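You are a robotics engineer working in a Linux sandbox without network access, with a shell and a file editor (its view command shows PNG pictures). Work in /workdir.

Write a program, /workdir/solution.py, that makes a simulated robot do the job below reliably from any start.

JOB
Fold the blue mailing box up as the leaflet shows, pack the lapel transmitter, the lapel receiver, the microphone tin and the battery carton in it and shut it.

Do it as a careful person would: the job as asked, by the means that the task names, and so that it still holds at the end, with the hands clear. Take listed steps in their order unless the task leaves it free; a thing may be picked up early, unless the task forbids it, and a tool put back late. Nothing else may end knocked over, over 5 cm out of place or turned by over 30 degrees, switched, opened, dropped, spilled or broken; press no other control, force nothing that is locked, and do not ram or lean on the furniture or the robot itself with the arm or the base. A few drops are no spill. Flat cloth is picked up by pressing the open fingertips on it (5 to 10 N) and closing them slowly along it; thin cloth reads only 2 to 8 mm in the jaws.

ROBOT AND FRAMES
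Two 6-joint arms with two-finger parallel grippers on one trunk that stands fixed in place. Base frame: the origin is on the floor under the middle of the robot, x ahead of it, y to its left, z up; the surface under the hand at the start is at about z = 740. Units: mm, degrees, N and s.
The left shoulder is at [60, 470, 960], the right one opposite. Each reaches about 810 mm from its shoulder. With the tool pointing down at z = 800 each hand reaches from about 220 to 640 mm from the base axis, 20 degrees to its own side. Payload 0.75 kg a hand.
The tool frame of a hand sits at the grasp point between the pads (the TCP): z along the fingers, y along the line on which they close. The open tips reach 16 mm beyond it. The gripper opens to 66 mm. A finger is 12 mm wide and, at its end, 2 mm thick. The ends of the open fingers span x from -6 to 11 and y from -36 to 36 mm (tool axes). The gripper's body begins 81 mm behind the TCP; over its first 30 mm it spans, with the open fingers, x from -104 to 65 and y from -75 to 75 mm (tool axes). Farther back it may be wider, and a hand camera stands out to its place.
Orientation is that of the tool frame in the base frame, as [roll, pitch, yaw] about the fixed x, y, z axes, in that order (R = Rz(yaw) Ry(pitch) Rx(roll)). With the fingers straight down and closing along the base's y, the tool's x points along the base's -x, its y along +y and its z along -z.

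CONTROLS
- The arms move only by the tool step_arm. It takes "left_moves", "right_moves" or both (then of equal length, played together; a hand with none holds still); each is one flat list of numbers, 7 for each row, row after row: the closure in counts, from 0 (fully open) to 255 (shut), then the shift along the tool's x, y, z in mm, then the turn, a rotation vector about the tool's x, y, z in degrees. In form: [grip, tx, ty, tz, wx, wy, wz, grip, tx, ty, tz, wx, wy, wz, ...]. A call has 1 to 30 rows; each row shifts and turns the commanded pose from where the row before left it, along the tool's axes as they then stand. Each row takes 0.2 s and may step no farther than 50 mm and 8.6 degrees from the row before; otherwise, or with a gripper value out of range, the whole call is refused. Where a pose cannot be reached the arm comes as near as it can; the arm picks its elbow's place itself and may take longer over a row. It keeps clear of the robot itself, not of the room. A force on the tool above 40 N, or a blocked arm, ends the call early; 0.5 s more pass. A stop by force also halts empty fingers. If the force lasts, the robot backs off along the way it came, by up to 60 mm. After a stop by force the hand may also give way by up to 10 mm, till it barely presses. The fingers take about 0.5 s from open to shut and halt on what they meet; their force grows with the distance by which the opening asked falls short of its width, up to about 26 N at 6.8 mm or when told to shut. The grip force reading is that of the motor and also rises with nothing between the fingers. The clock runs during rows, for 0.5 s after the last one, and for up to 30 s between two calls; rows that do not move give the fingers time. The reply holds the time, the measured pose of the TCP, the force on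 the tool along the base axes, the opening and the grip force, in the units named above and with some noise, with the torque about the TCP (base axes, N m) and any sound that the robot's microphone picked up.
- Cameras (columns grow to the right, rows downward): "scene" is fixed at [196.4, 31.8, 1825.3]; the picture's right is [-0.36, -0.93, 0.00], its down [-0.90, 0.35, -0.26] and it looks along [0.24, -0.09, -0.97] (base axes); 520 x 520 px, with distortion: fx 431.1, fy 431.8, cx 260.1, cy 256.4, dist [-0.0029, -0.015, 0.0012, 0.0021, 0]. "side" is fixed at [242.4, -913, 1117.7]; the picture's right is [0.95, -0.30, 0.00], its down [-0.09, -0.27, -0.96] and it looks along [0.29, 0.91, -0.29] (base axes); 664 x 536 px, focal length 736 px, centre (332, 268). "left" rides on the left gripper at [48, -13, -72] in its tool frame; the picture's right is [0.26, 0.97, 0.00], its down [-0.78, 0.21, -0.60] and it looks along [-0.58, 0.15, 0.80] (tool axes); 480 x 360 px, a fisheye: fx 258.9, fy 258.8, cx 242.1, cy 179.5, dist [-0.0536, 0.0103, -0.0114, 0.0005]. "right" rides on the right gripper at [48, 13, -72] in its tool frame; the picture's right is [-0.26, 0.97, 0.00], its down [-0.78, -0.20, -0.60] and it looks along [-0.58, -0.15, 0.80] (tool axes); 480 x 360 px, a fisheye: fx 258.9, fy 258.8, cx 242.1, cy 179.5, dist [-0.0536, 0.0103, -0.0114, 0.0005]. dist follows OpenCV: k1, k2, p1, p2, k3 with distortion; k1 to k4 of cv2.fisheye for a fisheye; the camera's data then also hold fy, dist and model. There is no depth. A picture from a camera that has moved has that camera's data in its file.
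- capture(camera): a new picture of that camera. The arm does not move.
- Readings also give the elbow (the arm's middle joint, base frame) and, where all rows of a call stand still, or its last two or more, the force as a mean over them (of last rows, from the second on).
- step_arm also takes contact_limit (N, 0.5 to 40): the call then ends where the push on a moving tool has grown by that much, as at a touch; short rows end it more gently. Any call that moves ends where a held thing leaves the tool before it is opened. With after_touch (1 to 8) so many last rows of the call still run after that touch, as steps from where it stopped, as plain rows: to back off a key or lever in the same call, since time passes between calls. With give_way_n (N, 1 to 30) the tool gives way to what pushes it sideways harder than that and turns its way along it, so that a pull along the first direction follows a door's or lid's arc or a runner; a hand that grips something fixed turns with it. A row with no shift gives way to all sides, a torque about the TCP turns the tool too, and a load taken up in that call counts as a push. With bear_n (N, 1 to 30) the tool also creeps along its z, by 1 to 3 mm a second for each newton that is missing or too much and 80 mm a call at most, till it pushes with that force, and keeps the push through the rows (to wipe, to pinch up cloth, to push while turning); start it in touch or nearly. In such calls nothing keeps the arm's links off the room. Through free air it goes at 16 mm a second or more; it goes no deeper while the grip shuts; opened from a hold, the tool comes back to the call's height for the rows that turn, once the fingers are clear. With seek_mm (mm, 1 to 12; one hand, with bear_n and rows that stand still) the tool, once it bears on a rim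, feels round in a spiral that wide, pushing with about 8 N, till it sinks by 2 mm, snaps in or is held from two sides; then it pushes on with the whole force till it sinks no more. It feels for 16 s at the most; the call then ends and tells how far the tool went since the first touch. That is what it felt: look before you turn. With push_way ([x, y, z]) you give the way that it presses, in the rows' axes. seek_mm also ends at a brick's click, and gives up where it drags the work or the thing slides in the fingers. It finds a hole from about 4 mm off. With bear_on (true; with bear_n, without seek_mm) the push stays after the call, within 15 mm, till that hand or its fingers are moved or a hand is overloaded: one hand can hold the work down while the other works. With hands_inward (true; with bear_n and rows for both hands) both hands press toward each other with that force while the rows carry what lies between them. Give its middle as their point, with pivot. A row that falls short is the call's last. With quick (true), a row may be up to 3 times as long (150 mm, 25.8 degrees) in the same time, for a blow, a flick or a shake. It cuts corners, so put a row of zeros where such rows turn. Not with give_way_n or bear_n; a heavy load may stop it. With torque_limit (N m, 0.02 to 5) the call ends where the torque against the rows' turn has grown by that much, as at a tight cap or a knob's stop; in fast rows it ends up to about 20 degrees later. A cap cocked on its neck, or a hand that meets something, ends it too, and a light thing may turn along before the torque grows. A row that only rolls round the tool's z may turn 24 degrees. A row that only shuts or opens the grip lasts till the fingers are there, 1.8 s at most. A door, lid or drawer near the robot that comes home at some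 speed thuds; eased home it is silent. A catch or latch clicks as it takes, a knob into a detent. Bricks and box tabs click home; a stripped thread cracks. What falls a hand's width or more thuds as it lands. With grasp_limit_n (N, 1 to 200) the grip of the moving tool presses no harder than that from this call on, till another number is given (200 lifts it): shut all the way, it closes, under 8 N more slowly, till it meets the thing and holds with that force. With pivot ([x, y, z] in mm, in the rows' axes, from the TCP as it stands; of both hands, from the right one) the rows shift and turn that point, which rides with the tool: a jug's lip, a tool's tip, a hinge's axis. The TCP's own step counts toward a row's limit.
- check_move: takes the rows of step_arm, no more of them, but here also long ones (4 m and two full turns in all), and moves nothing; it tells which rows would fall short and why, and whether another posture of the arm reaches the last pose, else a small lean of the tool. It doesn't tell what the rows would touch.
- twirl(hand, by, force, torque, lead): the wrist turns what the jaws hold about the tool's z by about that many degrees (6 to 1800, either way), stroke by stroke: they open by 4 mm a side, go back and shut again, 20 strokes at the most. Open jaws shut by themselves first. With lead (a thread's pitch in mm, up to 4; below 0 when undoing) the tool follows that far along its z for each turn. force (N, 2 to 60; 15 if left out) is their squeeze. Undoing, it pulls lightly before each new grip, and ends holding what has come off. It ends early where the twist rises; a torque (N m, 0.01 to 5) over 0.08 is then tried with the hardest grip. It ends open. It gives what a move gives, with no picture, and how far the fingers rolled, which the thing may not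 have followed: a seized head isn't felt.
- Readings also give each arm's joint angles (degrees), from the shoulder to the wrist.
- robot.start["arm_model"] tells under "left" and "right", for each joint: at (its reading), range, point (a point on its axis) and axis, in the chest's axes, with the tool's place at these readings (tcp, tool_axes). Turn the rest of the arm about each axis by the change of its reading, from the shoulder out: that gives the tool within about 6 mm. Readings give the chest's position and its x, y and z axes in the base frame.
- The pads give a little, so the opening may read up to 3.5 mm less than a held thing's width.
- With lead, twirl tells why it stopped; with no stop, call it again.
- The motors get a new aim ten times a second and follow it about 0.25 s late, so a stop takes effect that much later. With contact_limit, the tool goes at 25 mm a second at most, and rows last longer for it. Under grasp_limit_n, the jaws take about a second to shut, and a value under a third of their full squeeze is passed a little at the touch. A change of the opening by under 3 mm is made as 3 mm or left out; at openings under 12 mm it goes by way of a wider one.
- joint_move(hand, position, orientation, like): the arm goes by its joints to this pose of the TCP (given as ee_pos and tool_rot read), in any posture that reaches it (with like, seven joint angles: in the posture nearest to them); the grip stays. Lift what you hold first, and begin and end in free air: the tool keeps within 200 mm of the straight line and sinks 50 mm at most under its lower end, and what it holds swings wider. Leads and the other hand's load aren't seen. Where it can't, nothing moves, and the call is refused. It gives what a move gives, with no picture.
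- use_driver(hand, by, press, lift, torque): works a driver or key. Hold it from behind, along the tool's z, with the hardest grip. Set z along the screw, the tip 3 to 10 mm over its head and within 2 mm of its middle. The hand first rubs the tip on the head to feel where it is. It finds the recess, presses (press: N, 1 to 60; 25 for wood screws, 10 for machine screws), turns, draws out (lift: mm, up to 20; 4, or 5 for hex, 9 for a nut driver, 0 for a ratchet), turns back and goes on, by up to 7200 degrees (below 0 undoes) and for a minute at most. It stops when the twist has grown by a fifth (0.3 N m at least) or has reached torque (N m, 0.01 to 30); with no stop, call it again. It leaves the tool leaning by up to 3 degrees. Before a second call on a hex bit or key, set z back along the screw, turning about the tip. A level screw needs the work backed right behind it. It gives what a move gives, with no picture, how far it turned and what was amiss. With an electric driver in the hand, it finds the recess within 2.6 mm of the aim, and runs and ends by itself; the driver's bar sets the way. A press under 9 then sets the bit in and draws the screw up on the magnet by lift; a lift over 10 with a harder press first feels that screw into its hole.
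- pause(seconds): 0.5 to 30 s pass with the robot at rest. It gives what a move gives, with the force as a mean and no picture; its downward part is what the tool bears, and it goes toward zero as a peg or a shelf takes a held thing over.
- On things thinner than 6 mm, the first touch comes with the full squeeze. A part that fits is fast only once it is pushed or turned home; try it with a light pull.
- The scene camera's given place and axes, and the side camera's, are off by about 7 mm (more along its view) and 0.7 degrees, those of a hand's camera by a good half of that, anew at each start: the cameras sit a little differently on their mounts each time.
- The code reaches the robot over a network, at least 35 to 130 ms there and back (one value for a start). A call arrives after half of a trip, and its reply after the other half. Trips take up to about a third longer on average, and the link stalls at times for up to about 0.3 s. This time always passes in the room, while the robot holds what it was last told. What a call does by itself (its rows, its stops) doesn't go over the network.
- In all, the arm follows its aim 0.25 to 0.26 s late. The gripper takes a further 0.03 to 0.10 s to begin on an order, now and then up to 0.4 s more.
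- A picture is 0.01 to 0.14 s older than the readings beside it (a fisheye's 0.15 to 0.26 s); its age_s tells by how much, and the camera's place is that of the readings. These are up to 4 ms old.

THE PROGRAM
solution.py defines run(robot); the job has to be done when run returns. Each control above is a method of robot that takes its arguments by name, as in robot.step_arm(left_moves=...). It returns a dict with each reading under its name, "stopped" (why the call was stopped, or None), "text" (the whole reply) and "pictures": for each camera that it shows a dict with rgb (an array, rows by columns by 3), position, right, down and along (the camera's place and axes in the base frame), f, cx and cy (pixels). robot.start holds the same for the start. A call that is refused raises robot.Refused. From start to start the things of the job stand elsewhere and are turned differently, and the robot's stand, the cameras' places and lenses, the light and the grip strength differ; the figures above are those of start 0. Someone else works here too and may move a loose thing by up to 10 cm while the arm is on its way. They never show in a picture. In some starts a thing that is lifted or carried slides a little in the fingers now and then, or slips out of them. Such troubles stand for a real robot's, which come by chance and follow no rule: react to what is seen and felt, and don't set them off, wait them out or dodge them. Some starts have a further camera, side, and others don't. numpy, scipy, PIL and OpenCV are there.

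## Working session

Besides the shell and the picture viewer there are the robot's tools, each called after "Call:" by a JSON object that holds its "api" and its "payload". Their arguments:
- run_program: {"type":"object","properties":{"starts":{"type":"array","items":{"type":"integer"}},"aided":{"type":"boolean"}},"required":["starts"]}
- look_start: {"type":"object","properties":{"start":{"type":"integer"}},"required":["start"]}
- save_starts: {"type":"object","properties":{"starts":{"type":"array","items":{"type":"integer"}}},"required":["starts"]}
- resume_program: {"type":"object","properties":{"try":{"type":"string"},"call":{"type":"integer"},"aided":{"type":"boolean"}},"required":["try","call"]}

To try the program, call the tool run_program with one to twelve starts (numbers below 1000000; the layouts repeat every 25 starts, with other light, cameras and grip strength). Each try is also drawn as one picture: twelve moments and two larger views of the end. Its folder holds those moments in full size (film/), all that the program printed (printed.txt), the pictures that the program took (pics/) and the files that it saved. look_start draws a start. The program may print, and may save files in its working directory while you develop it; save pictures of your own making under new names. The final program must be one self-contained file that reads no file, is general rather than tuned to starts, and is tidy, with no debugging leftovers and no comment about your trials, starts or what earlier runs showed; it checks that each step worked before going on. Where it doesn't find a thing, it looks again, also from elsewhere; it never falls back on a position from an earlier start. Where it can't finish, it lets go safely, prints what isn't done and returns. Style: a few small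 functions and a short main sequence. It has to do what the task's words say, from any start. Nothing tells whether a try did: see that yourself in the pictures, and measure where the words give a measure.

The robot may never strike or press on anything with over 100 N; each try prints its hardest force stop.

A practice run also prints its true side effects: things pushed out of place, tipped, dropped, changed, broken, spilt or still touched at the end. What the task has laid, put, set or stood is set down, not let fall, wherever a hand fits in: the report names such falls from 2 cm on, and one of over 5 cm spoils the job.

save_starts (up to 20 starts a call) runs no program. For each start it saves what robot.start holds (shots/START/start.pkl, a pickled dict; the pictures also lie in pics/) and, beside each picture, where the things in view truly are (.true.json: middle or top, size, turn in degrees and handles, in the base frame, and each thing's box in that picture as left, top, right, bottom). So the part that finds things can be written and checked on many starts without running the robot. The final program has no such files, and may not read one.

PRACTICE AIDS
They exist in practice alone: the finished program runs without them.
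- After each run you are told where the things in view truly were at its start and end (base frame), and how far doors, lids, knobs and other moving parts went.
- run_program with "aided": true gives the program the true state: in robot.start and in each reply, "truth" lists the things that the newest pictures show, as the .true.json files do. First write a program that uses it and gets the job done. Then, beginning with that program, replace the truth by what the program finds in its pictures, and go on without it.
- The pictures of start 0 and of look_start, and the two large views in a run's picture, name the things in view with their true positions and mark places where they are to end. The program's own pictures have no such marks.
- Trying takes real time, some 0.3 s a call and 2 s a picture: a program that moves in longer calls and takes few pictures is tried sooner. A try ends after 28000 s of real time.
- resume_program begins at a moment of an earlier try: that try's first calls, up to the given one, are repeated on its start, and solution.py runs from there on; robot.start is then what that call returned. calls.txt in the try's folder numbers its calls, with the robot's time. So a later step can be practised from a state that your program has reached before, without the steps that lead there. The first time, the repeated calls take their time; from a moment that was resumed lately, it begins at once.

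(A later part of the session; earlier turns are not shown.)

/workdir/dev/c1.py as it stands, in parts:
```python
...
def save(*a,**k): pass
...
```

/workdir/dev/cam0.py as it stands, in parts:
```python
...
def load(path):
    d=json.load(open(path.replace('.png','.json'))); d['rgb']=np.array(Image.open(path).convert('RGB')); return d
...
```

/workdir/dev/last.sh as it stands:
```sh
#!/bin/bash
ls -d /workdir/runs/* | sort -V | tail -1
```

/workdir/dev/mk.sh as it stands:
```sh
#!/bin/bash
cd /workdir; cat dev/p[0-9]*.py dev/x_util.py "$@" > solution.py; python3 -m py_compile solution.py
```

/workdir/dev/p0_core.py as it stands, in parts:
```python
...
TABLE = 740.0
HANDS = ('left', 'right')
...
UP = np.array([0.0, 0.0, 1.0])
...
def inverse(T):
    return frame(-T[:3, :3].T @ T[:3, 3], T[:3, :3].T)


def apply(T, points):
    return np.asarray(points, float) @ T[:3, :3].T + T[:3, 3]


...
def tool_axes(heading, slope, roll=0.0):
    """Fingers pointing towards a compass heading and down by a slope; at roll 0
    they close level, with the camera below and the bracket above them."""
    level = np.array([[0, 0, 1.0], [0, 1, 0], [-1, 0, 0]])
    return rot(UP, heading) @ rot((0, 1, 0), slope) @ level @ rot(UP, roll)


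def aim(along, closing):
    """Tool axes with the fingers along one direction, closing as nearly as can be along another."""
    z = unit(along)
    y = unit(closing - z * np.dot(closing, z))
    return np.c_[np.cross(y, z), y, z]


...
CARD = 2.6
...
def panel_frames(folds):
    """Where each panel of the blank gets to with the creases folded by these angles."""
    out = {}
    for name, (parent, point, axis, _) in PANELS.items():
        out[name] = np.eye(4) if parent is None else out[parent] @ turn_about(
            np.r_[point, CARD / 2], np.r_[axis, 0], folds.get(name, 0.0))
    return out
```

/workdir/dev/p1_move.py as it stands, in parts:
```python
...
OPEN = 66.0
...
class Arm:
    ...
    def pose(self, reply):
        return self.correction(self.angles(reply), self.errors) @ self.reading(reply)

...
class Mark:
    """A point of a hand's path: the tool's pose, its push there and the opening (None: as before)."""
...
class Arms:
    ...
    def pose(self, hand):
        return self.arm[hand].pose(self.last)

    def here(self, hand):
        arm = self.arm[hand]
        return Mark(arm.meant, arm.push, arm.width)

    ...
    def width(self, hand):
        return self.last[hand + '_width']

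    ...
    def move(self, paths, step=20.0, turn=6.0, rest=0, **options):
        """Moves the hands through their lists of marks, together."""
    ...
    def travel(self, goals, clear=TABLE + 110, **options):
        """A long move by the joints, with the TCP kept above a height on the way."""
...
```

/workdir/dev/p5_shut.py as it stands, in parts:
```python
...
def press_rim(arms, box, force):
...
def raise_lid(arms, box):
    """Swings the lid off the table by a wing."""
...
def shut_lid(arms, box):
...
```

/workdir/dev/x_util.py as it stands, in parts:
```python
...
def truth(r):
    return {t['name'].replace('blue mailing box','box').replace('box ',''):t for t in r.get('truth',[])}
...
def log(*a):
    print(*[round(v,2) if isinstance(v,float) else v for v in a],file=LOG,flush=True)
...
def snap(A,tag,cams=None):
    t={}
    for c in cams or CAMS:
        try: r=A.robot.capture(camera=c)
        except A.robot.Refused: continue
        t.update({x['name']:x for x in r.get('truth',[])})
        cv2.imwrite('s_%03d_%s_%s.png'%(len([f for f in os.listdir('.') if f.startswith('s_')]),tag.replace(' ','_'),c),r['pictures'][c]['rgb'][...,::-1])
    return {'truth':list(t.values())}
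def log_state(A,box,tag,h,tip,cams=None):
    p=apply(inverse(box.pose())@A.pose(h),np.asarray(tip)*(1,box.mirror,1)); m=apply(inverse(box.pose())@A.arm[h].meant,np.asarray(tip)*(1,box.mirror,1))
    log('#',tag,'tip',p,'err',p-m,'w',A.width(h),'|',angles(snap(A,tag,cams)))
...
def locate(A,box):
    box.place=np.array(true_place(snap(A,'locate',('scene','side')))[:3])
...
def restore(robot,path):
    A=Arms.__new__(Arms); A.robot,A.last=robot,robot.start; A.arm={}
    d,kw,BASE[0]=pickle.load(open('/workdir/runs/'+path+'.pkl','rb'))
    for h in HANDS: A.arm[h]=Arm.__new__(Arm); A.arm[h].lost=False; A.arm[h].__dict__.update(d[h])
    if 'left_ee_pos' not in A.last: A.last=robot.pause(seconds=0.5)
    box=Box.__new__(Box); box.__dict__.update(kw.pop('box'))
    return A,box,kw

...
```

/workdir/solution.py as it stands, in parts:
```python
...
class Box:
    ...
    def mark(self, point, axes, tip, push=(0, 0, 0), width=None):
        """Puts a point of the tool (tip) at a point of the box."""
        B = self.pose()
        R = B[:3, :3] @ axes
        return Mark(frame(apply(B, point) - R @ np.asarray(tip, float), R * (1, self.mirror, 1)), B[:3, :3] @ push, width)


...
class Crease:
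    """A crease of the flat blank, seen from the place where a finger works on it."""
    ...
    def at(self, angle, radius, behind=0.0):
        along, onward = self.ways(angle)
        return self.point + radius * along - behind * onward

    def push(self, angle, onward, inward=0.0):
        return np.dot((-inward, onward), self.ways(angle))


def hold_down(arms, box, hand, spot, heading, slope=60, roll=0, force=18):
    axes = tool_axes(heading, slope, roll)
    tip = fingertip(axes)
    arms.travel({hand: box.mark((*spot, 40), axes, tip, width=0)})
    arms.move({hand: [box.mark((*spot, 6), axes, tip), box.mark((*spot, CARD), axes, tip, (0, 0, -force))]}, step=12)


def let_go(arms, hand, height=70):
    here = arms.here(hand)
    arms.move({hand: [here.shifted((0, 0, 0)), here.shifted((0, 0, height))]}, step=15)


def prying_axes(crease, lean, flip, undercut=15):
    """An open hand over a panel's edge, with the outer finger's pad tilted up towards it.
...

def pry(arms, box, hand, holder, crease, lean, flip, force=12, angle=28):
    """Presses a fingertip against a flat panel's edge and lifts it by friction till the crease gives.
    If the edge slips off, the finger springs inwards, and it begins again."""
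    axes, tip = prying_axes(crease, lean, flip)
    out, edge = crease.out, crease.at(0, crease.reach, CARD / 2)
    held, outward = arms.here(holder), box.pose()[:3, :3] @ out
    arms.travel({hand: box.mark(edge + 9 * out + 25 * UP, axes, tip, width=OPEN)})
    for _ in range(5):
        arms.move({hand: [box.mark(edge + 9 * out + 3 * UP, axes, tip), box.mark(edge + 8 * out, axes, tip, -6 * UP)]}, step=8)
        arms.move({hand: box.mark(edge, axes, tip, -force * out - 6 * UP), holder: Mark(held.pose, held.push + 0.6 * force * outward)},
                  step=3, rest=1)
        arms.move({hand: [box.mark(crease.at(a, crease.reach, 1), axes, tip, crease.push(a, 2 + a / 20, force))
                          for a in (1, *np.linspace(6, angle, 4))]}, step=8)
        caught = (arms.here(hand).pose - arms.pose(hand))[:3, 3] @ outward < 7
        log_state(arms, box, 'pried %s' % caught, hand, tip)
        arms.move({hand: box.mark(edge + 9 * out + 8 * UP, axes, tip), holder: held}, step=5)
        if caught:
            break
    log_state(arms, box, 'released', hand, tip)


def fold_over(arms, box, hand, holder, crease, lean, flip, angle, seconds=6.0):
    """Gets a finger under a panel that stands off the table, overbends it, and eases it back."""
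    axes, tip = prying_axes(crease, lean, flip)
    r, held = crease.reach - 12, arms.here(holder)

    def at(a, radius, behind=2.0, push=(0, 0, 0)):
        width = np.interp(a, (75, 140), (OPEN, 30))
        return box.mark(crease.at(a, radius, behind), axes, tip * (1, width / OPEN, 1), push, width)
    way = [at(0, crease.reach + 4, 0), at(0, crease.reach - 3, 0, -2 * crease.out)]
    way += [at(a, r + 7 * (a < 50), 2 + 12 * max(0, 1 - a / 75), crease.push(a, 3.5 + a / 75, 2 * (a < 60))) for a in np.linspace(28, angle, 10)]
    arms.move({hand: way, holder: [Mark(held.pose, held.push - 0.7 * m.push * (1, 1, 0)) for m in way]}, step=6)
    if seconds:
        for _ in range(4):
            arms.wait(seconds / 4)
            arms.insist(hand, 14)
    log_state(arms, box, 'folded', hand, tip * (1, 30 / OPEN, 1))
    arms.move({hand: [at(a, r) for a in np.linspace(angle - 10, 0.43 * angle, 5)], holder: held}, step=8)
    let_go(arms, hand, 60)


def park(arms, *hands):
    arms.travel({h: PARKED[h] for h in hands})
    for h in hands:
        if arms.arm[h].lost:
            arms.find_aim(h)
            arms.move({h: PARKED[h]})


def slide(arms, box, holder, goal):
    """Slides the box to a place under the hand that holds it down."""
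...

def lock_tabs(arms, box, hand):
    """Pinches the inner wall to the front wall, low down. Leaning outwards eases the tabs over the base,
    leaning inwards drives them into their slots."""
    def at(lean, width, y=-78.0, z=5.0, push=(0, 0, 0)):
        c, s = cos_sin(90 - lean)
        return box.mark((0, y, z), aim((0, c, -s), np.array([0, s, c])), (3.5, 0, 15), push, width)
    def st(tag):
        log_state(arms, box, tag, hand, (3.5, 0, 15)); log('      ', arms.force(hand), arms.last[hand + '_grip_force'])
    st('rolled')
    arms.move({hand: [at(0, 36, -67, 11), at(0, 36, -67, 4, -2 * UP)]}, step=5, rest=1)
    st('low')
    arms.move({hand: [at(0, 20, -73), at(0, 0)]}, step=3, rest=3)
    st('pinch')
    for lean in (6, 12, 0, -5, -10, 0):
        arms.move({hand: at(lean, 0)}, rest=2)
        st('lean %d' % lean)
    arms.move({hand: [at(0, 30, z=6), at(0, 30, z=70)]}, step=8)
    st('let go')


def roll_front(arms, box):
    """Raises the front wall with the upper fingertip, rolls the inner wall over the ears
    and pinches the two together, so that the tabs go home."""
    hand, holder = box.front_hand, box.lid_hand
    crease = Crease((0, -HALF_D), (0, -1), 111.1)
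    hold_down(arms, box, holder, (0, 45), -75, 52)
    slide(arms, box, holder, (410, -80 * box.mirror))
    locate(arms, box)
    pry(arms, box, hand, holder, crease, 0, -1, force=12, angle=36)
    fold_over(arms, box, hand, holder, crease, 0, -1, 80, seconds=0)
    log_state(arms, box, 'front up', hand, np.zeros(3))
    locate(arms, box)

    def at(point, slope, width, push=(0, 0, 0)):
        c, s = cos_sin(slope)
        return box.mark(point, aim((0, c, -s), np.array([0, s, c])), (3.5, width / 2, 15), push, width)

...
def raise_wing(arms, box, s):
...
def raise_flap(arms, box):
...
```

View /tmp/m.png

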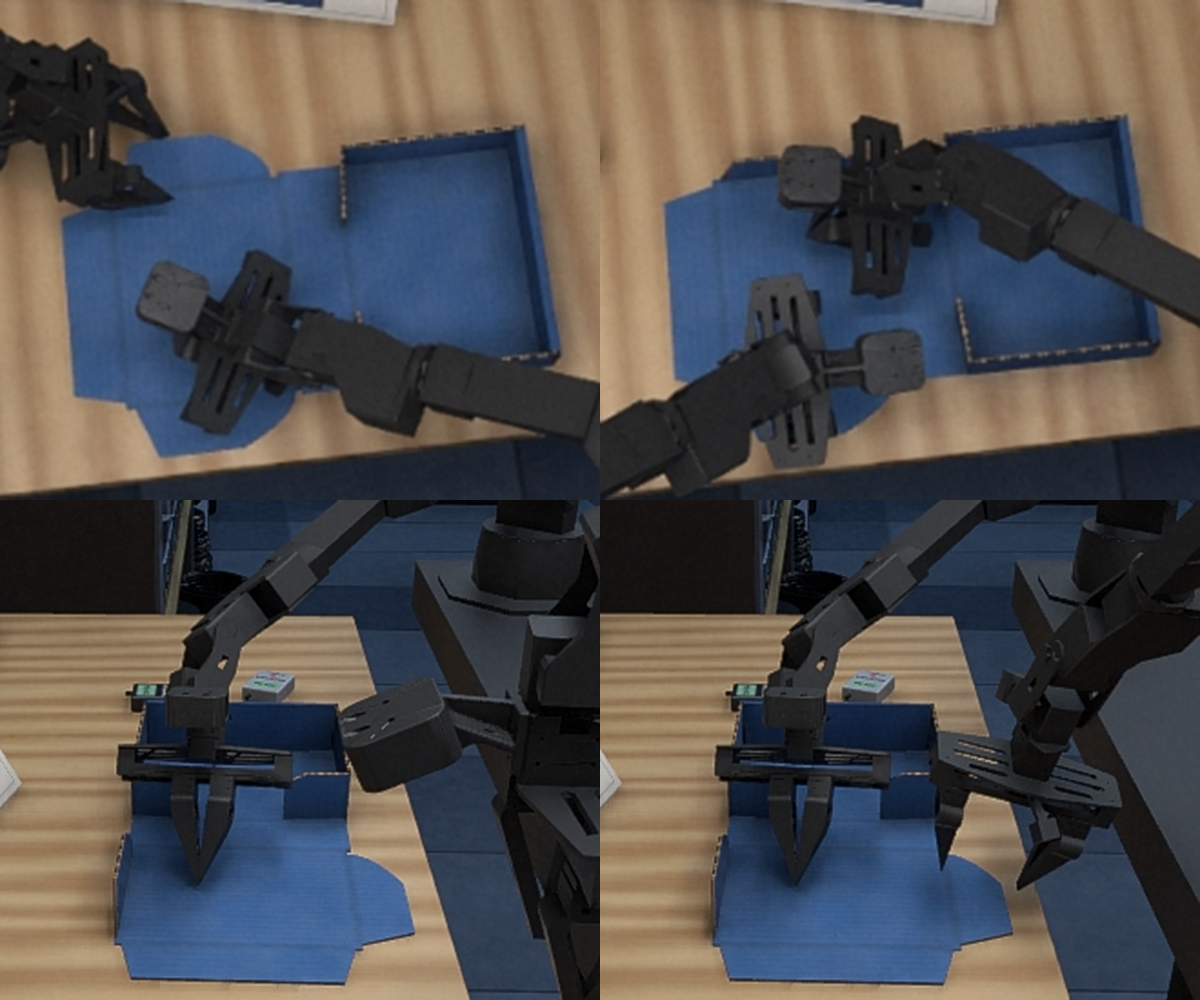

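```bash
cd /workdir; cat > dev/e2.py <<'E'
def trace(arms, box, hand, holder, crease, lean, flip, force, down, undercut=15):
    axes, tip = prying_axes(crease, lean, flip, undercut)
    out, edge = crease.out, crease.at(0, crease.reach, CARD / 2)
    held, outward = arms.here(holder), box.pose()[:3, :3] @ out
    T=[]
    def rec():
        p=apply(inverse(box.pose())@arms.pose(hand),tip)-edge; T.append('%.1f/%.1f'%(p@out,p[2]))
    arms.move({hand: [box.mark(edge + 9 * out + 12 * UP, axes, tip),box.mark(edge + 9 * out + 3 * UP, axes, tip), box.mark(edge + 8 * out, axes, tip, -down * UP)]}, step=8); rec()
    arms.move({hand: box.mark(edge, axes, tip, -force * out - down * UP), holder: Mark(held.pose, held.push + 0.6 * force * outward)}, step=3, rest=1); rec()
    for d in (-down/2,0):
        arms.move({hand: box.mark(edge, axes, tip, -force * out + d * UP)}); rec()
    for a in (1,4,7,11):
        arms.move({hand: box.mark(crease.at(a, crease.reach, 1), axes, tip, crease.push(a, 2 + a / 20, force))}); rec()
    t=truth(snap(arms,'t'))
    log('lean',lean,'F',force,'down',down,'uc',undercut,' '.join(T),'wing',t['left lid wing']['now'])
    arms.move({hand: box.mark(edge + 9 * out + 8 * UP, axes, tip), holder: held}, step=5)
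def run(robot):
    A,box,_=restore(robot,'053_start10/wings')
    hand, holder = box.lid_hand, box.front_hand
    s=-1; y=207
    crease = Crease((s * 96, y), (s, 0), 45)
    locate(A,box); hold_down(A, box, holder, (-35 * s, y), 85, 52); locate(A,box)
    axes, tip = prying_axes(crease, 10, -1)
    A.travel({hand: box.mark(crease.at(0,54) + 25 * UP, axes, tip, width=OPEN)})
    save(A,'ready',box=box)
    for lean in (10,0,25):
        for force,down in ((12,6),(7,3),(16,6),(12,2)):
            trace(A,box,hand,holder,crease,lean,-1,force,down); 
        locate(A,box)
E
dev/mk.sh dev/e2.py
```

```text
(no output)
```

Call:
{"api": "resume_program", "payload": {"try": "053_start10", "call": 281, "aided": true}}

```text
start 10: the program ran to its end; ended at 633 s after 133 calls; force stops 0; side effects: lapel box lid is still touched; picture: runs/054_start10/film.png
truly, at the start (base frame, mm): blue mailing box middle [388.0, -31.0, 741.0], turned 1.0 degrees; lapel transmitter middle [514.0, -312.0, 750.0], turned -90.0 degrees; blue mailing box inside top [388.0, -30.0, 743.0], turned 1.0 degrees; lapel receiver middle [383.0, -343.0, 750.0], turned -22.0 degrees; microphone tin middle [565.0, 422.0, 749.0], turned -160.0 degrees; battery carton middle [548.0, 304.0, 748.0], turned 34.0 degrees; blue mailing box front wall middle [389.0, -140.0, 741.0], turned to -0.0 degrees (shut 90.0, open 0.0); blue mailing box left lid wing middle [268.0, 182.0, 741.0], turned to 0.0 degrees (shut 90.0, open 0.0); blue mailing box lid middle [385.0, 180.0, 741.0], turned to 0.0 degrees (shut 90.0, open 0.0); blue mailing box back wall middle [387.0, 77.0, 741.0], turned to -0.0 degrees (shut 90.0, open 0.0); blue mailing box wall top middle [390.0, -170.0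, 741.0], turned to -0.0 degrees (shut 90.0, open 0.0); blue mailing box left back ear middle [259.0, 74.0, 741.0], turned to 0.0 degrees (shut 90.0, open 0.0); blue mailing box left front ear middle [261.0, -141.0, 741.0], turned to -0.0 degrees (shut 90.0, open 0.0); blue mailing box inner wall middle [390.0, -199.0, 741.0], turned to -0.0 degrees (shut 90.0, open 0.0); blue mailing box left side middle [260.0, -33.0, 741.0], turned to 0.0 degrees (shut 90.0, open 0.0); blue mailing box lid flap middle [384.0, 278.0, 741.0], turned to 0.0 degrees (shut 90.0, open 0.0)
truly, at the end (base frame, mm): blue mailing box middle [432.0, -111.0, 742.0], turned 1.0 degrees; lapel transmitter middle [514.0, -312.0, 750.0], turned -90.0 degrees; lapel receiver middle [383.0, -343.0, 750.0], turned -22.0 degrees; microphone tin middle [565.0, 422.0, 749.0], turned -160.0 degrees; battery carton middle [548.0, 304.0, 748.0], turned 34.0 degrees; blue mailing box left lid wing middle [311.0, 101.0, 742.0], turned to 0.7 degrees (shut 90.0, open 0.0); blue mailing box lid middle [428.0, 100.0, 741.0], turned to 0.1 degrees (shut 90.0, open 0.0); blue mailing box right lid wing middle [526.0, 105.0, 762.0], turned to 88.0 degrees (shut 90.0, open 0.0); blue mailing box back wall middle [430.0, -3.0, 741.0], turned to -0.1 degrees (shut 90.0, open 0.0); blue mailing box lid flap middle [426.0, 199.0, 742.0], turned to 0.2 degrees (shut 90.0, open 0.0); blue mailing box right back ear middle [503.0, -29.0, 768.0], turned to 84.9 degrees (shut 90.0, open 0.0); blue mailing box left back ear middle [358.0, -33.0, 768.0], turned to 86.5 degrees (shut 90.0, open 0.0); blue mailing box left side middle [331.0, -113.0, 768.0], turned to 89.6 degrees (shut 90.0, open 0.0); blue mailing box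 right side middle [534.0, -109.0, 768.0], turned to 90.2 degrees (shut 90.0, open 0.0); blue mailing box inner wall middle [434.0, -186.0, 770.0], turned to 98.3 degrees (shut 90.0, open 0.0); blue mailing box wall top middle [434.0, -190.0, 795.0], turned to 80.8 degrees (shut 90.0, open 0.0)
truly, parts that move: blue mailing box front wall turns from 90 (shut) to 0 (open) degrees: -0 at the start, -0 to 90.4 on the way, 89.5 at the end; blue mailing box left lid wing turns from 90 (shut) to 0 (open) degrees: 0 at the start, 0 to 13.4 on the way, 0.7 at the end; blue mailing box lid turns from 90 (shut) to 0 (open) degrees: 0 at the start, 0 to 0.1 on the way, 0.1 at the end; blue mailing box back wall turns from 90 (shut) to 0 (open) degrees: -0 at the start, -0.1 to -0 on the way, -0.1 at the end; blue mailing box wall top turns from 90 (shut) to 0 (open) degrees: -0 at the start, -0 to 80.8 on the way, 80.8 at the end; blue mailing box left back ear turns from 90 (shut) to 0 (open) degrees: 0 at the start, 0 to 86.7 on the way, 86.5 at the end; blue mailing box left front ear turns from 90 (shut) to 0 (open) degrees: -0 at the start, -0 to -0 on the way, -0 at the end; blue mailing box inner wall turns from 90 (shut) to 0 (open) degrees: -0 at the start, -0 to 102.4 on the way, 98.3 at the end
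```

```bash
cd /workdir; R=$(dev/last.sh); echo $R; cat $R/log.txt | sed -e 's/ [LR][BF]ear=[0-9]*//g' | cut -c1-200
```

```text
/workdir/runs/054_start10
saved ready resume at 288
lean 10 F 12 down 6 uc 15 12.9/0.3 0.0/0.3 0.1/0.3 0.1/0.5 0.2/1.1 -0.1/4.8 -0.6/6.7 -0.8/8.7 wing 12.4
lean 10 F 7 down 3 uc 15 10.6/0.1 -0.6/0.0 -0.7/-0.1 -0.7/0.1 -0.8/0.5 -0.9/2.3 -0.9/4.8 -1.3/8.5 wing 11.6
lean 10 F 16 down 6 uc 15 11.0/-0.1 -1.3/0.1 -1.2/-0.1 -1.1/-0.0 -1.4/3.0 -1.6/4.3 -2.0/7.6 -2.4/9.5 wing 12.6
lean 10 F 12 down 2 uc 15 11.1/0.1 -1.8/0.4 -1.8/0.3 -1.7/0.9 -1.9/2.7 -2.2/5.1 -2.1/6.1 -2.5/9.3 wing 11.6
lean 0 F 12 down 6 uc 15 9.4/-0.2 2.1/-0.2 2.3/-0.3 2.2/-0.2 2.3/0.8 1.8/2.8 1.6/5.6 1.4/7.3 wing 10.5
lean 0 F 7 down 3 uc 15 10.0/-0.1 2.0/-0.1 2.1/-0.0 2.1/0.2 1.8/1.3 1.6/3.7 1.7/6.4 -11.2/14.7 wing 0.5
lean 0 F 16 down 6 uc 15 11.1/-0.2 2.0/-0.1 2.0/-0.2 2.0/0.3 1.6/1.6 1.7/3.5 1.5/5.2 1.1/7.0 wing 10.0
lean 0 F 12 down 2 uc 15 10.9/-0.2 1.4/-0.3 1.5/-0.2 1.5/-0.2 1.5/1.5 1.3/3.6 1.3/5.3 1.0/8.1 wing 11.2
lean 25 F 12 down 6 uc 15 9.7/0.5 0.6/0.5 0.4/0.3 0.5/0.5 0.4/1.3 -0.1/4.5 0.0/5.8 -0.8/9.5 wing 13.2
lean 25 F 7 down 3 uc 15 10.3/0.3 0.1/0.5 0.1/0.4 0.1/0.4 -0.1/2.3 -0.2/5.3 -0.3/7.1 -15.0/16.9 wing 0.8
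lean 25 F 16 down 6 uc 15 10.4/0.3 -0.6/0.6 -0.6/0.6 -0.8/1.4 -0.9/2.2 -1.2/3.9 -1.3/6.9 -2.1/10.2 wing 13.4
lean 25 F 12 down 2 uc 15 11.7/0.6 -1.6/0.4 -1.5/0.4 -1.5/0.4 -1.6/2.4 -1.6/4.5 -1.9/6.4 -2.5/9.4 wing 11.7
```

```bash
cd /workdir; python3 - <<'E'
s=open('dev/p4_fold.py').read()
a=s.index('def pry('); b=s.index('def fold_over')
s=s[:a]+'''def pry(arms, box, hand, holder, crease, lean, flip, angle=28):
    """Presses a fingertip against a flat panel's edge and lifts it by friction till the crease gives.
    If the edge slips off, the finger springs inwards, and it begins again."""
    axes, tip = prying_axes(crease, lean, flip)
    out, edge = crease.out, crease.at(0, crease.reach, CARD / 2)
    held, outward = arms.here(holder), box.pose()[:3, :3] @ out
    arms.travel({hand: box.mark(edge + 9 * out + 25 * UP, axes, tip, width=OPEN)})
    for force in (14, 16, 18, 20):
        arms.move({hand: [box.mark(edge + 9 * out + 3 * UP, axes, tip), box.mark(edge + 7 * out, axes, tip, -5 * UP)]}, step=8)
        arms.move({hand: box.mark(edge, axes, tip, -force * out - 5 * UP), holder: Mark(held.pose, held.push + 0.6 * force * outward)},
                  step=3, rest=1)
        arms.move({hand: [box.mark(edge, axes, tip, -force * out - down * UP) for down in (4, 3, 2, 1, 0, 0, -1)] +
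                   [box.mark(crease.at(a, crease.reach, 1), axes, tip, crease.push(a, 2 + a / 20, force))
                    for a in (1, 1, 2, 4, 6, 8, *np.linspace(11, angle, 6))]}, step=8)
        caught = (arms.here(hand).pose - arms.pose(hand))[:3, 3] @ outward < 7
        log_state(arms, box, 'pried %s' % caught, hand, tip)
        arms.move({hand: box.mark(edge + 9 * out + 8 * UP, axes, tip), holder: held}, step=5)
        if caught:
            break
    log_state(arms, box, 'released', hand, tip)


'''+s[b:]
s=s.replace("0, -1, force=12, angle=36)","0, -1, angle=36)")
a=s.index('def lock_tabs('); b=s.index('def roll_front')
s=s[:a]+'''def pinch_walls(arms, box, hand):
    """Pinches the inner wall to the front wall, low down, which brings the tabs over their slots."""
    def at(width, y, z, push=(0, 0, 0)):
        return box.mark((0, y, z), aim(-UP, np.array([0, 1, 0])), (3.5, 0, 15), push, width)
    arms.move({hand: [at(36, -67, 11), at(36, -67, 4, -2 * UP)]}, step=5, rest=1)
    arms.move({hand: [at(20, -73, 5), at(0, -78, 5)]}, step=3, rest=5)
    log_state(arms, box, 'pinch', hand, (3.5, 0, 15))
    arms.move({hand: [at(30, -78, 6), at(30, -78, 80)]}, step=8)


def seat_tabs(arms, box, hand):
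    """Presses on the rim till the tabs are home."""
    def at(z, force=0):
        return box.mark((0, -75.5, z), tool_axes(90, 90), (3.5, 0, 15), -force * UP, 50)
    arms.travel({hand: at(80)}, clear=TABLE + 90)
    arms.move({hand: [at(61), at(56, 4), at(56, 14), at(56, 23)]}, step=5, rest=3)
    log_state(arms, box, 'seated', hand, (3.5, 0, 15))
    arms.move({hand: [at(56), at(90)]}, step=12)


'''+s[b:]
s=s.replace("    lock_tabs(arms, box, hand)\n","    pinch_walls(arms, box, hand)\n    seat_tabs(arms, box, hand)\n")
open('dev/p4_fold.py','w').write(s)
E
cat > dev/e2.py <<'E'
def run(robot):
    A,box,_=restore(robot,'043_start10/rolled')
    pinch_walls(A,box,'right'); seat_tabs(A,box,'right'); park(A,'right'); let_go(A,'left'); park(A,*HANDS); locate(A,box); save(A,'tray',box=box)
    raise_wing(A,box,1); raise_wing(A,box,-1); save(A,'wings',box=box)
    raise_flap(A,box); park(A,*HANDS); save(A,'flap',box=box)
    locate(A,box); hold_down(A,box,'left',(0,180),-60,70); slide(A,box,'left',(408,-50)); let_go(A,'left'); park(A,'left','right'); locate(A,box); save(A,'slid',box=box)
    press_rim(A,box,18); raise_lid(A,box); shut_lid(A,box); save(A,'shut',box=box)
E
dev/mk.sh dev/e2.py
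cat > dev/lg.sh <<'E'
#!/bin/bash
R=${1:-$(/workdir/dev/last.sh)}; echo $R; cat $R/log.txt | sed -e 's/ [LR][BF]ear=\(8[5-9]\|9[0-2]\)//g; s/ [LR]side=\(89\|90\)//g; s/ Fw=\(89\|90\)//; s/  */ /g' | cut -c1-190; tail -5 $R/printed.txt
E
chmod +x dev/lg.sh
```

```text
(no output)
```

Call:
{"api": "resume_program", "payload": {"try": "043_start10", "call": 163, "aided": true}}

```text
start 10: the program ran to its end; ended at 681 s after 176 calls; force stops 1, the hardest at 40 N; side effects: none; picture: runs/055_start10/film.png
truly, at the start (base frame, mm): blue mailing box middle [388.0, -31.0, 741.0], turned 1.0 degrees; lapel transmitter middle [514.0, -312.0, 750.0], turned -90.0 degrees; blue mailing box inside top [388.0, -30.0, 743.0], turned 1.0 degrees; lapel receiver middle [383.0, -343.0, 750.0], turned -22.0 degrees; microphone tin middle [565.0, 422.0, 749.0], turned -160.0 degrees; battery carton middle [548.0, 304.0, 748.0], turned 34.0 degrees; blue mailing box front wall middle [389.0, -140.0, 741.0], turned to -0.0 degrees (shut 90.0, open 0.0); blue mailing box left lid wing middle [268.0, 182.0, 741.0], turned to 0.0 degrees (shut 90.0, open 0.0); blue mailing box lid middle [385.0, 180.0, 741.0], turned to 0.0 degrees (shut 90.0, open 0.0); blue mailing box back wall middle [387.0, 77.0, 741.0], turned to -0.0 degrees (shut 90.0, open 0.0); blue mailing box wall top middle [390.0, -170.0, 741.0], turned to -0.0 degrees (shut 90.0, open 0.0); blue mailing box left back ear middle [259.0, 74.0, 741.0], turned to 0.0 degrees (shut 90.0, open 0.0); blue mailing box left front ear middle [261.0, -141.0, 741.0], turned to -0.0 degrees (shut 90.0, open 0.0); blue mailing box inner wall middle [390.0, -199.0, 741.0], turned to -0.0 degrees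 (shut 90.0, open 0.0); blue mailing box left side middle [260.0, -33.0, 741.0], turned to 0.0 degrees (shut 90.0, open 0.0); blue mailing box lid flap middle [384.0, 278.0, 741.0], turned to 0.0 degrees (shut 90.0, open 0.0)
truly, at the end (base frame, mm): blue mailing box middle [415.0, -69.0, 742.0], turned -4.0 degrees; lapel transmitter middle [514.0, -312.0, 750.0], turned -90.0 degrees; blue mailing box inside top [415.0, -67.0, 743.0], turned -4.0 degrees; lapel receiver middle [383.0, -343.0, 750.0], turned -22.0 degrees; microphone tin middle [565.0, 422.0, 749.0], turned -160.0 degrees; battery carton middle [548.0, 304.0, 748.0], turned 34.0 degrees; blue mailing box inner wall middle [409.0, -160.0, 794.0], turned to 64.0 degrees (shut 90.0, open 0.0); blue mailing box wall top middle [408.0, -185.0, 784.0], turned to 53.9 degrees (shut 90.0, open 0.0); blue mailing box front wall middle [409.0, -168.0, 761.0], turned to 47.2 degrees (shut 90.0, open 0.0); blue mailing box left front ear middle [337.0, -145.0, 769.0], turned to 84.6 degrees (shut 90.0, open 0.0); blue mailing box right front ear middle [482.0, -152.0, 767.0], turned to 88.3 degrees (shut 90.0, open 0.0); blue mailing box left side middle [313.0, -62.0, 768.0], turned to 87.3 degrees (shut 90.0, open 0.0); blue mailing box right side middle [516.0, -75.0, 768.0], turned to 91.5 degrees (shut 90.0, open 0.0); blue mailing box left back ear middle [347.0, 16.0, 769.0], turned to 86.6 degrees (shut 90.0, open 0.0); blue mailing box right back ear middle [492.0, 7.0, 767.0], turned to 85.0 degrees (shut 90.0, open 0.0); blue mailing box back wall middle [422.0, 39.0, 742.0], turned to -0.1 degrees (shut 90.0, open 0.0)
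truly, parts that move: blue mailing box front wall turns from 90 (shut) to 0 (open) degrees: -0 at the start, -0 to 90.5 on the way, 47.2 at the end; blue mailing box left lid wing turns from 90 (shut) to 0 (open) degrees: 0 at the start, 0 to 0.9 on the way, 0.5 at the end; blue mailing box lid turns from 90 (shut) to 0 (open) degrees: 0 at the start, -0.3 to 0.1 on the way, -0 at the end; blue mailing box back wall turns from 90 (shut) to 0 (open) degrees: -0 at the start, -0.2 to 0.3 on the way, -0.1 at the end; blue mailing box wall top turns from 90 (shut) to 0 (open) degrees: -0 at the start, -1 to 97.9 on the way, 53.9 at the end; blue mailing box left back ear turns from 90 (shut) to 0 (open) degrees: 0 at the start, 0 to 87.3 on the way, 86.6 at the end; blue mailing box left front ear turns from 90 (shut) to 0 (open) degrees: -0 at the start, -0 to 91.4 on the way, 84.6 at the end; blue mailing box inner wall turns from 90 (shut) to 0 (open) degrees: -0 at the start, -0.7 to 109.5 on the way, 64 at the end
```

```bash
cd /workdir; dev/lg.sh
```

```text
/workdir/runs/055_start10
# pinch tip [ -1.8 -76.9 5.4] err [-1.8 1.1 0.4] w 8.3 | [421.0, -79.0] -2.0 inw=110 wtop=71
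# seated tip [ 4.5 -67. 67.6] err [ 4.5 8.5 11.6] w 49.6 | [421.0, -79.0] -2.0 inw=109 wtop=70
saved tray resume at 176
!! call 178 {'right hand out of reach, approached as far as the arm can': 'row 7 (row 7: joint 2 at its end (1 is at the shoulder); short by 9
!! call 179 {'right hand out of reach, approached as far as the arm can': 'row 1 (row 1: joint 2 at its end (1 is at the shoulder); short by 2
!! call 180 {'right hand out of reach, approached as far as the arm can': 'row 1 (row 1: joint 2 at its end (1 is at the shoulder); short by 3
!! call 181 {'right hand out of reach, approached as far as the arm can': 'row 1 (row 1: joint 2 at its end (1 is at the shoulder); short by 2
!! call 182 {'right hand out of reach, approached as far as the arm can': 'row 1 (row 1: joint 2 at its end (1 is at the shoulder); short by 9
# pried True tip [137.1 240.2 15.9] err [ 0.9 2.2 -5.6] w 66.1 | [421.0, -80.0] -2.0 Rwing=20
!! call 190 {'stopped in row 4 (right hand)': 'the force on the tool passed its limit at 40 N (the readings are from after the stop); the comm
# released tip [142.4 238.5 6.1] err [0. 0. 0.] w 65.9 | [421.0, -80.0] -2.0 Rwing=6
# folded tip [ 60.1 234.4 12.8] err [-9. -3.6 -7.7] w 30.2 | [413.0, -85.0] 0.0 Rwing=6
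# wing tip [-169.5 516.7 188.1] err [-1.7 1.9 -1.9] w 65.9 | [413.0, -86.0] 0.0 inw=106 Rwing=6
!! call 211 {'right hand out of reach, approached as far as the arm can': 'row 10 (row 10: joint 2 at its end (1 is at the shoulder); short by
!! call 212 {'right hand out of reach, approached as far as the arm can': 'row 1 (row 1: joint 2 at its end (1 is at the shoulder); short by 1
!! call 213 {'right hand out of reach, approached as far as the arm can': 'row 1 (row 1: joint 2 at its end (1 is at the shoulder); short by 1
# pried False tip [-116.4 212. 24.4] err [19.8 5. 2.9] w 65.9 | [421.0, -88.0] -4.0 inw=106 Rwing=6
# pried False tip [-113.7 214.8 24.4] err [22.5 7.8 2.9] w 65.9 | [421.0, -88.0] -4.0 inw=106 Rwing=6
# pried False tip [-110.7 215.4 23.9] err [25.5 8.4 2.3] w 65.9 | [421.0, -88.0] -4.0 inw=106 Rwing=6
# pried False tip [-111.2 217. 22.1] err [25. 10. 0.5] w 65.9 | [421.0, -88.0] -4.0 inw=106 Rwing=6
# released tip [-150.7 207.8 7.8] err [-0.7 0.8 -0.2] w 65.9 | [421.0, -88.0] -4.0 inw=106 Rwing=6
# folded tip [-71.2 205.6 20.1] err [-2.1 -1.4 -0.4] w 29.8 | [424.0, -88.0] -5.0 inw=106 Rwing=6
# wing tip [-187.4 518.1 187.8] err [-2.5 1. -2.2] w 65.9 | [424.0, -88.0] -5.0 Rwing=6 wtop=70
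saved wings resume at 257
!! call 259 {'right hand out of reach, approached as far as the arm can': 'row 6 (row 6: joint 2 at its end (1 is at the shoulder); short by 7
# pried True tip [-18. 331.7 18. ] err [-0. 4.4 -3.3] w 65.9 | [425.0, -87.0] -5.0 Lside=87 flap=23 Rwing=6
!! call 267 {'right hand out of reach, approached as far as the arm can': 'row 2 (row 2: joint 2 at its end (1 is at the shoulder); short by 8
# released tip [-19.8 327.4 15.7] err [ -1.8 -13.6 7.7] w 65.9 | [425.0, -87.0] -5.0 Lside=87 flap=6 Rwing=6
# folded tip [-27.3 243.1 36.1] err [ -9.3 -23.4 6. ] w 37.9 | [426.0, -87.0] -5.0 Lside=87 flap=6 Rwing=6
# flap tip [-202.3 499.6 195.5] err [ -1.3 -11.7 5.5] w 65.6 | [417.0, -101.0] -4.0 Lside=87 flap=6 Rwing=6
saved flap resume at 280
saved slid resume at 292
# rim tip [ -1.9 -76.2 56.9] err [-1.9 0.8 0.9] w 40.0 | [415.0, -69.0] -4.0 Fw=50 inw=66 wtop=55
# gripped tip [-102.2 177.9 28.6] err [ -6.2 -17.1 8.6] w 0.0 | [415.0, -69.0] -4.0 Fw=50 inw=66 Lside=91 wtop=55
# lifted tip [-105.1 116.1 112.4] err [ -9.1 -15.2 7.4] w 0.0 | [415.0, -69.0] -4.0 Fw=50 inw=67 Lside=91 Rside=91 wtop=55
# let go tip [-102.6 159.8 126.6] err [ -6.6 -15.8 5.6] w 33.9 | [415.0, -69.0] -4.0 Fw=50 inw=67 Lside=91 Rside=91 wtop=55
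# upright tip [-11.1 67.4 167.9] err [-11.1 -19.1 8.8] w 0.0 | [415.0, -69.0] -4.0 Fw=50 inw=67 Lside=91 Rside=91 wtop=55
# over tip [-12.4 -22.1 119. ] err [-12.4 -18.9 6. ] w 0.0 | [415.0, -69.0] -4.0 Fw=50 inw=67 Lside=91 Rside=92 wtop=55
saved over resume at 311
# 156 tip [-11.7 -29.1 101.1] err [-11.7 -18.9 4.6] w 0.0 | [415.0, -69.0] -4.0 Fw=50 inw=64 Lside=88 Rside=92 wtop=54
# flap 65 tip [ -1. -82.5 100. ] err [-1. -0.1 0. ] w 0.0 | [415.0, -69.0] -4.0 Fw=50 inw=64 Lside=88 Rside=92 wtop=54
# flap 80 tip [ -1.4 -76.8 94.2] err [-1.4 0.4 -0.1] w 0.0 | [415.0, -69.0] -4.0 Fw=50 inw=64 Lside=88 Rside=92 wtop=54
# flap 95 tip [ -1.7 -69.7 90.2] err [-1.7 1.1 0. ] w 0.0 | [415.0, -69.0] -4.0 Fw=50 inw=64 Lside=88 Rside=92 wtop=54
# flap 108 tip [ -1.2 -63.2 88.1] err [-1.2 1.4 0. ] w 0.0 | [415.0, -69.0] -4.0 Fw=50 inw=64 Lside=88 Rside=92 wtop=54
# in 161 tip [-11.9 -31.2 94.5] err [-11.9 -18.6 6.4] w 0.0 | [415.0, -69.0] -4.0 Fw=50 inw=64 Lside=88 Rside=92 wtop=54
# in 167 tip [-12.6 -33.7 82.8] err [-12.6 -18. 4.8] w 0.0 | [415.0, -69.0] -4.0 Fw=50 inw=65 Rside=92 wtop=54
# out tip [-12.5 -33.9 82.9] err [-12.5 -18.3 4.9] w 0.0 | [415.0, -69.0] -4.0 Fw=47 inw=64 Lside=87 Rside=92 wtop=54
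# pressed tip [-17.3 -28.4 41.8] err [-17.3 -9.9 -13.8] w 0.0 | [415.0, -69.0] -4.0 Fw=47 inw=64 Lside=87 Rside=92 wtop=54
saved pressed resume at 330
# off 175 tip [-12.1 -36.9 74.6] err [-12.1 -18.9 10.3] w 0.0 | [415.0, -69.0] -4.0 Fw=47 inw=64 Lside=87 Rside=92 wtop=54
# off 165 tip [-10.2 -32.2 90.1] err [-10.2 -17.4 8.7] w 0.0 | [415.0, -69.0] -4.0 Fw=47 inw=64 Lside=87 Rside=92 wtop=54
# off 150 tip [ -9.6 -21.3 113.7] err [ -9.6 -16.8 8.3] w 0.0 | [415.0, -69.0] -4.0 Fw=47 inw=64 Lside=87 Rside=92 wtop=54
# later tip [ -8.7 -19.6 118.1] err [ -8.7 -15.1 12.7] w 0.0 | [415.0, -69.0] -4.0 Fw=47 inw=64 Lside=87 Rside=92 wtop=54
saved shut resume at 339
```

```bash
cd /workdir; dev/lg.sh runs/043_start10 | head -32; dev/lg.sh runs/042_start10 | head -30; python3 - <<'E'
import json
t=json.load(open('/workdir/shots/10/pics/000_scene.true.json')) if __import__('os').path.exists('/workdir/shots/10/pics/000_scene.true.json') else None
print(str(t)[:1500])
E
ls shots/10 shots/10/pics
```

```text
runs/043_start10
# pried False tip [ -8.2 -156.6 64.5] err [-8.2 15.4 -1.3] w 65.9 | [421.0, -78.0] -2.0 Fw=2 LFear=83 Lside=84
# pried True tip [ -1.4 -166.3 64. ] err [-1.4 5.6 -1.8] w 65.9 | [421.0, -79.0] -2.0 Fw=26 inw=12 LFear=83 Lside=84 RFear=84 wtop=14
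# released tip [ -0.6 -201.3 7.6] err [-0.6 0.3 -0.4] w 65.9 | [421.0, -79.0] -2.0 Fw=10 LFear=83 Lside=84 RFear=84
# folded tip [ -1.2 -82. 104.6] err [-1.2 2.6 1.7] w 63.4 | [421.0, -79.0] -2.0 Fw=76 inw=6 Lside=83 Rside=88 wtop=7
# front up tip [ 3. -137.4 137.5] err [-0.5 -1. -1.1] w 65.9 | [421.0, -79.0] -2.0 Fw=36 LFear=83 Lside=83 Rside=88
saved rolled resume at 163
# rolled tip [ 0.2 -67.8 12.7] err [0.2 2.3 2.9] w 26.4 | [421.0, -79.0] -2.0 inw=59 wtop=98
 [-7.5 -4.7 7.5] 5.9
# low tip [ -1.6 -63.8 4.3] err [-1.6 3.2 0.3] w 36.8 | [421.0, -79.0] -2.0 Fw=88 inw=53 wtop=96
 [-5. -4.1 4.9] 1.0
# pinch tip [ -1.6 -76.2 5.3] err [-1.6 1.8 0.3] w 9.8 | [421.0, -79.0] -2.0 inw=110 wtop=70
 [ 6.2 7.7 -4.9] 19.7
# lean 6 tip [ -1.7 -76.6 4.8] err [-1.7 1.4 -0.2] w 9.1 | [421.0, -79.0] -2.0 inw=110 wtop=71
 [ 5.9 6.8 -4.5] 18.7
# lean 12 tip [ -1.5 -74. 4.4] err [-1.5 4. -0.6] w 14.1 | [421.0, -79.0] -2.0 inw=108 wtop=70
 [ 8.8 10.8 -7.4] 23.2
# lean 0 tip [ -2.6 -77.2 4.4] err [-2.6 0.8 -0.6] w 8.3 | [421.0, -79.0] -2.0 inw=107 wtop=73
 [-6.5 -6.2 2.4] 18.0
# lean -5 tip [ -2.2 -77.8 4.9] err [-2.2 0.2 -0.1] w 9.0 | [421.0, -79.0] -2.0 inw=107 wtop=74
 [-8. -8. 3.2] 18.8
# lean -10 tip [ -1.7 -78.2 6.1] err [-1.7 -0.2 1.1] w 11.0 | [421.0, -79.0] -2.0 inw=107 wtop=74
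 [ -8.8 -10.3 5.2] 21.2
# lean 0 tip [ -1.2 -76.9 4.7] err [-1.2 1.1 -0.3] w 8.3 | [421.0, -79.0] -2.0 inw=107 wtop=74
 [ 5.8 6.7 -3.6] 22.3
# let go tip [ 0. -78.4 68.7] err [ 0. -0.4 -1.3] w 30.2 | [421.0, -79.0] -2.0 inw=103 wtop=76
 [ 0.3 -0.3 -5. ] 0.1
# front tip [-137.1 -325.8 187.3] err [-3.4 -0.7 -2.7] w 30.2 | [417.0, -120.0] -2.0 inw=102 wtop=77
saved front resume at 189
!! call 197 {'left hand out of reach, approached as far as the arm can': 'row 3 (row 3: joint 2 at its end (1 is at the shoulder); short by 8.
!! call 198 {'left hand out of reach, approached as far as the arm can': 'row 5 (row 5: joint 2 at its end (1 is at the shoulder); short by 8.
# pried False tip [114. 230.3 3.2] err [-22.2 -7.7 -18.4] w 65.9 | [417.0, -120.0] -2.0
runs/042_start10
 caught True 0.94
# pried tip [ 1.1 -169.1 68.1] err [1.1 2.8 2.3] w 65.9 | [421.0, -78.0] -2.0 Fw=27 inw=10 LFear=83 Lside=84 wtop=11
# released tip [ -0.3 -202.1 8.7] err [-0.3 -0.5 0.7] w 65.9 | [421.0, -78.0] -2.0 Fw=10 LFear=83 Lside=84 RFear=84
# folded tip [ -0.9 -81.9 106. ] err [-0.9 2.7 3.2] w 63.4 | [422.0, -78.0] -2.0 Fw=76 inw=6 Lside=83 Rside=88 wtop=7
# front up tip [ 3.1 -138.1 137.6] err [-0.4 -1.7 -1.1] w 65.9 | [422.0, -78.0] -2.0 Fw=36 LFear=83 Lside=83 Rside=88
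# pinched tip [ 0.2 -70.6 15.4] err [0.2 7.5 8.4] w 22.4 | [422.0, -78.0] -2.0 inw=68 wtop=93
# lean tip [ 0.2 -71. 15.6] err [ 0. -0.3 0.2] w 21.4 | [422.0, -78.0] -2.0 inw=72 wtop=90
# lean tip [ 0.4 -73.7 16.3] err [ 0.2 -2. 0.2] w 16.3 | [422.0, -78.0] -2.0 inw=91 wtop=78
# lean tip [ 0.1 -75.5 16.6] err [-0. -2.8 -0.1] w 12.2 | [422.0, -78.0] -2.0 inw=106 wtop=70
# let go tip [ -1.7 -78.2 68.9] err [-1.7 -1.2 -1.1] w 29.8 | [422.0, -78.0] -2.0 inw=107 wtop=70
# pressed tip [-60.4 -81.8 58.1] err [-4.4 -3.8 2.1] w 0.0 | [422.0, -78.0] -2.0 inw=107 wtop=69
# pressed tip [ 52.1 -82.3 56.4] err [-3.9 -4.3 0.4] w 0.0 | [422.0, -78.0] -2.0 Fw=51 inw=66 wtop=55
# front tip [-137.7 -325.5 187.2] err [-1.4 -2.7 -2.8] w 0.0 | [417.0, -122.0] -2.0 Fw=48 inw=62 LFear=84 Lside=87 wtop=52
saved front resume at 183
 caught True -1.07
# pried tip [138.7 240.9 19.1] err [ 2.1 2.9 -1.7] w 65.9 | [419.0, -119.0] -2.0 Lside=87 Rwing=24
# released tip [150.2 240. 8.2] err [0.2 2. 0.2] w 65.9 | [420.0, -119.0] -2.0 Lside=87 Rwing=6
# folded tip [ 68.9 237.3 21. ] err [-0.2 -0.7 0.6] w 29.8 | [420.0, -119.0] -2.0 Lside=87 Rwing=147
# wing tip [-167.2 556.1 187.7] err [ 0.8 2.3 -2.3] w 65.9 | [420.0, -119.0] -2.0 LFear=84 Lside=87 Rwing=89
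 caught True -0.07
# pried tip [-119.9 210.8 26.6] err [16.7 3.8 5.8] w 65.9 | [423.0, -119.0] -1.0 Lside=87 Rwing=89
# released tip [-151.3 208.1 7.5] err [-1.3 1.1 -0.5] w 65.9 | [423.0, -119.0] -1.0 Lside=87 Rwing=89
# folded tip [-72.3 204.8 20.2] err [-3.2 -2.2 -0.3] w 29.8 | [423.0, -119.0] -1.0 LFear=84 Lside=87 Rwing=89
# wing tip [-163.1 557.2 188.9] err [ 0.4 1.1 -1.1] w 65.4 | [423.0, -118.0] -1.0 Lside=87 Rwing=89
saved wings resume at 243
 caught True -2.4
# pried tip [-17.9 313.1 28.3] err [ 0.1 -14.5 7.7] w 65.4 | [424.0, -117.0] -1.0 Lside=87 Rwing=89
# released tip [-17. 344.2 8.1] err [1. 3.2 0.1] w 65.4 | [424.0, -117.0] -1.0 Lside=87 Rwing=89
# folded tip [-19.6 258.1 13.8] err [-1.6 0.5 -0.5] w 29.3 | [424.0, -117.0] -1.0 Lside=87 flap=3 Rwing=89
{'time_s': 0.0, 'things': [{'name': 'blue mailing box', 'centre': [388.0, -31.0, 741.0], 'size': [203.0, 163.0, 3.0], 'yaw': 1.0, 'tilt': 0, 'foot_top_z': [740.0, 743.0], 'box': [231, 240, 317, 339]}, {'name': 'lapel transmitter', 'centre': [514.0, -312.0, 750.0], 'size': [46.0, 75.0, 20.0], 'yaw': -90.0, 'tilt': 0, 'foot_top_z': [740.0, 760.0], 'box': [377, 203, 403, 236]}, {'name': 'blue mailing box inside', 'top': [388.0, -30.0, 743.0], 'size': [176.0, 126.0], 'yaw': 1.0}, {'name': 'lapel receiver', 'centre': [383.0, -343.0, 750.0], 'size': [46.0, 71.0, 20.0], 'yaw': -22.0, 'tilt': 0, 'foot_top_z': [740.0, 760.0]}, {'name': 'microphone tin', 'centre': [565.0, 422.0, 749.0], 'size': [49.0, 49.0, 19.0], 'yaw': -160.0, 'tilt': 0, 'foot_top_z': [740.0, 759.0], 'box': [52, 222, 75, 245]}, {'name': 'battery carton', 'centre': [548.0, 304.0, 748.0], 'size': [31.0, 54.0, 17.0], 'yaw': 34.0, 'tilt': 0, 'foot_top_z': [740.0, 757.0], 'box': [102, 222, 131, 248]}, {'name': 'blue mailing box front wall', 'centre': [389.0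, -140.0, 741.0], 'moves': 'turns', 'axis': [-1.0, -0.01, 0.0], 'pivot': [389.0, -113.0, 741.0], 'now': -0.0, 'shut_open': [90.0, 0.0], 'box': [303, 238, 341, 330]}, {'name': 'blue mailing box left lid wing', 'centre': [268.0, 182.0, 741.0], 'handles': [[251.0, 194.0, 741.0]], 'moves': 'turns', 'axis': [-0.01, 1.0, 0.0], 'pivot': [288.0, 179.0, 741.0], 'now': 0.0, 'shut_open': [90.0, 0.0], 'box': [150, 340, 214, 368]}, {'name': 'blue mailing box lid', 'centre': [385.0, 
shots/10:
pics
start.pkl

shots/10/pics:
000_left.json
000_left.png
000_left.true.json
000_right.json
000_right.png
000_right.true.json
000_scene.json
000_scene.png
000_scene.true.json
000_side.json
000_side.png
000_side.true.json
```

```bash
cd /workdir; cat >> dev/x_util.py <<'E'
def tab_state(A,tag,h):
    t=truth(snap(A,'tab',('scene','side'))); g=lambda k:t[k]['now'] if k in t else np.nan
    f=dict(front=g('front wall'),rim=g('wall top'),inner=g('inner wall'))
    p=apply(panel_frames({k:np.nan_to_num(v,nan=89.5) for k,v in f.items()})['inner'],(0,-195.5,1.3))
    log(tag,'angles',*f.values(),'tab y %.2f z %.2f'%(p[1],p[2]),'w',A.width(h),'grip',A.last[h+'_grip_force'])
E
cat > dev/e2.py <<'E'
def run(robot):
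    A,box,_=restore(robot,'043_start10/rolled'); hand='right'
    def at(width, y, z, push=(0, 0, 0)):
        return box.mark((0, y, z), aim(-UP, np.array([0, 1, 0])), (3.5, 0, 15), push, width)
    A.move({hand: [at(36, -67, 11), at(36, -67, 4, -2 * UP)]}, step=5, rest=1)
    A.move({hand: [at(20, -73, 5)]}, step=3, rest=3); tab_state(A,'20',hand)
    for w in (14,11,10,9,8,7,6,5):
        A.move({hand: at(w, -77, 5)}, step=3, rest=4); tab_state(A,'pinch %d'%w,hand)
        A.move({hand: at(w+6, -77, 5)}, step=3, rest=4); tab_state(A,'   open',hand)
E
dev/mk.sh dev/e2.py
```

```text
(no output)
```

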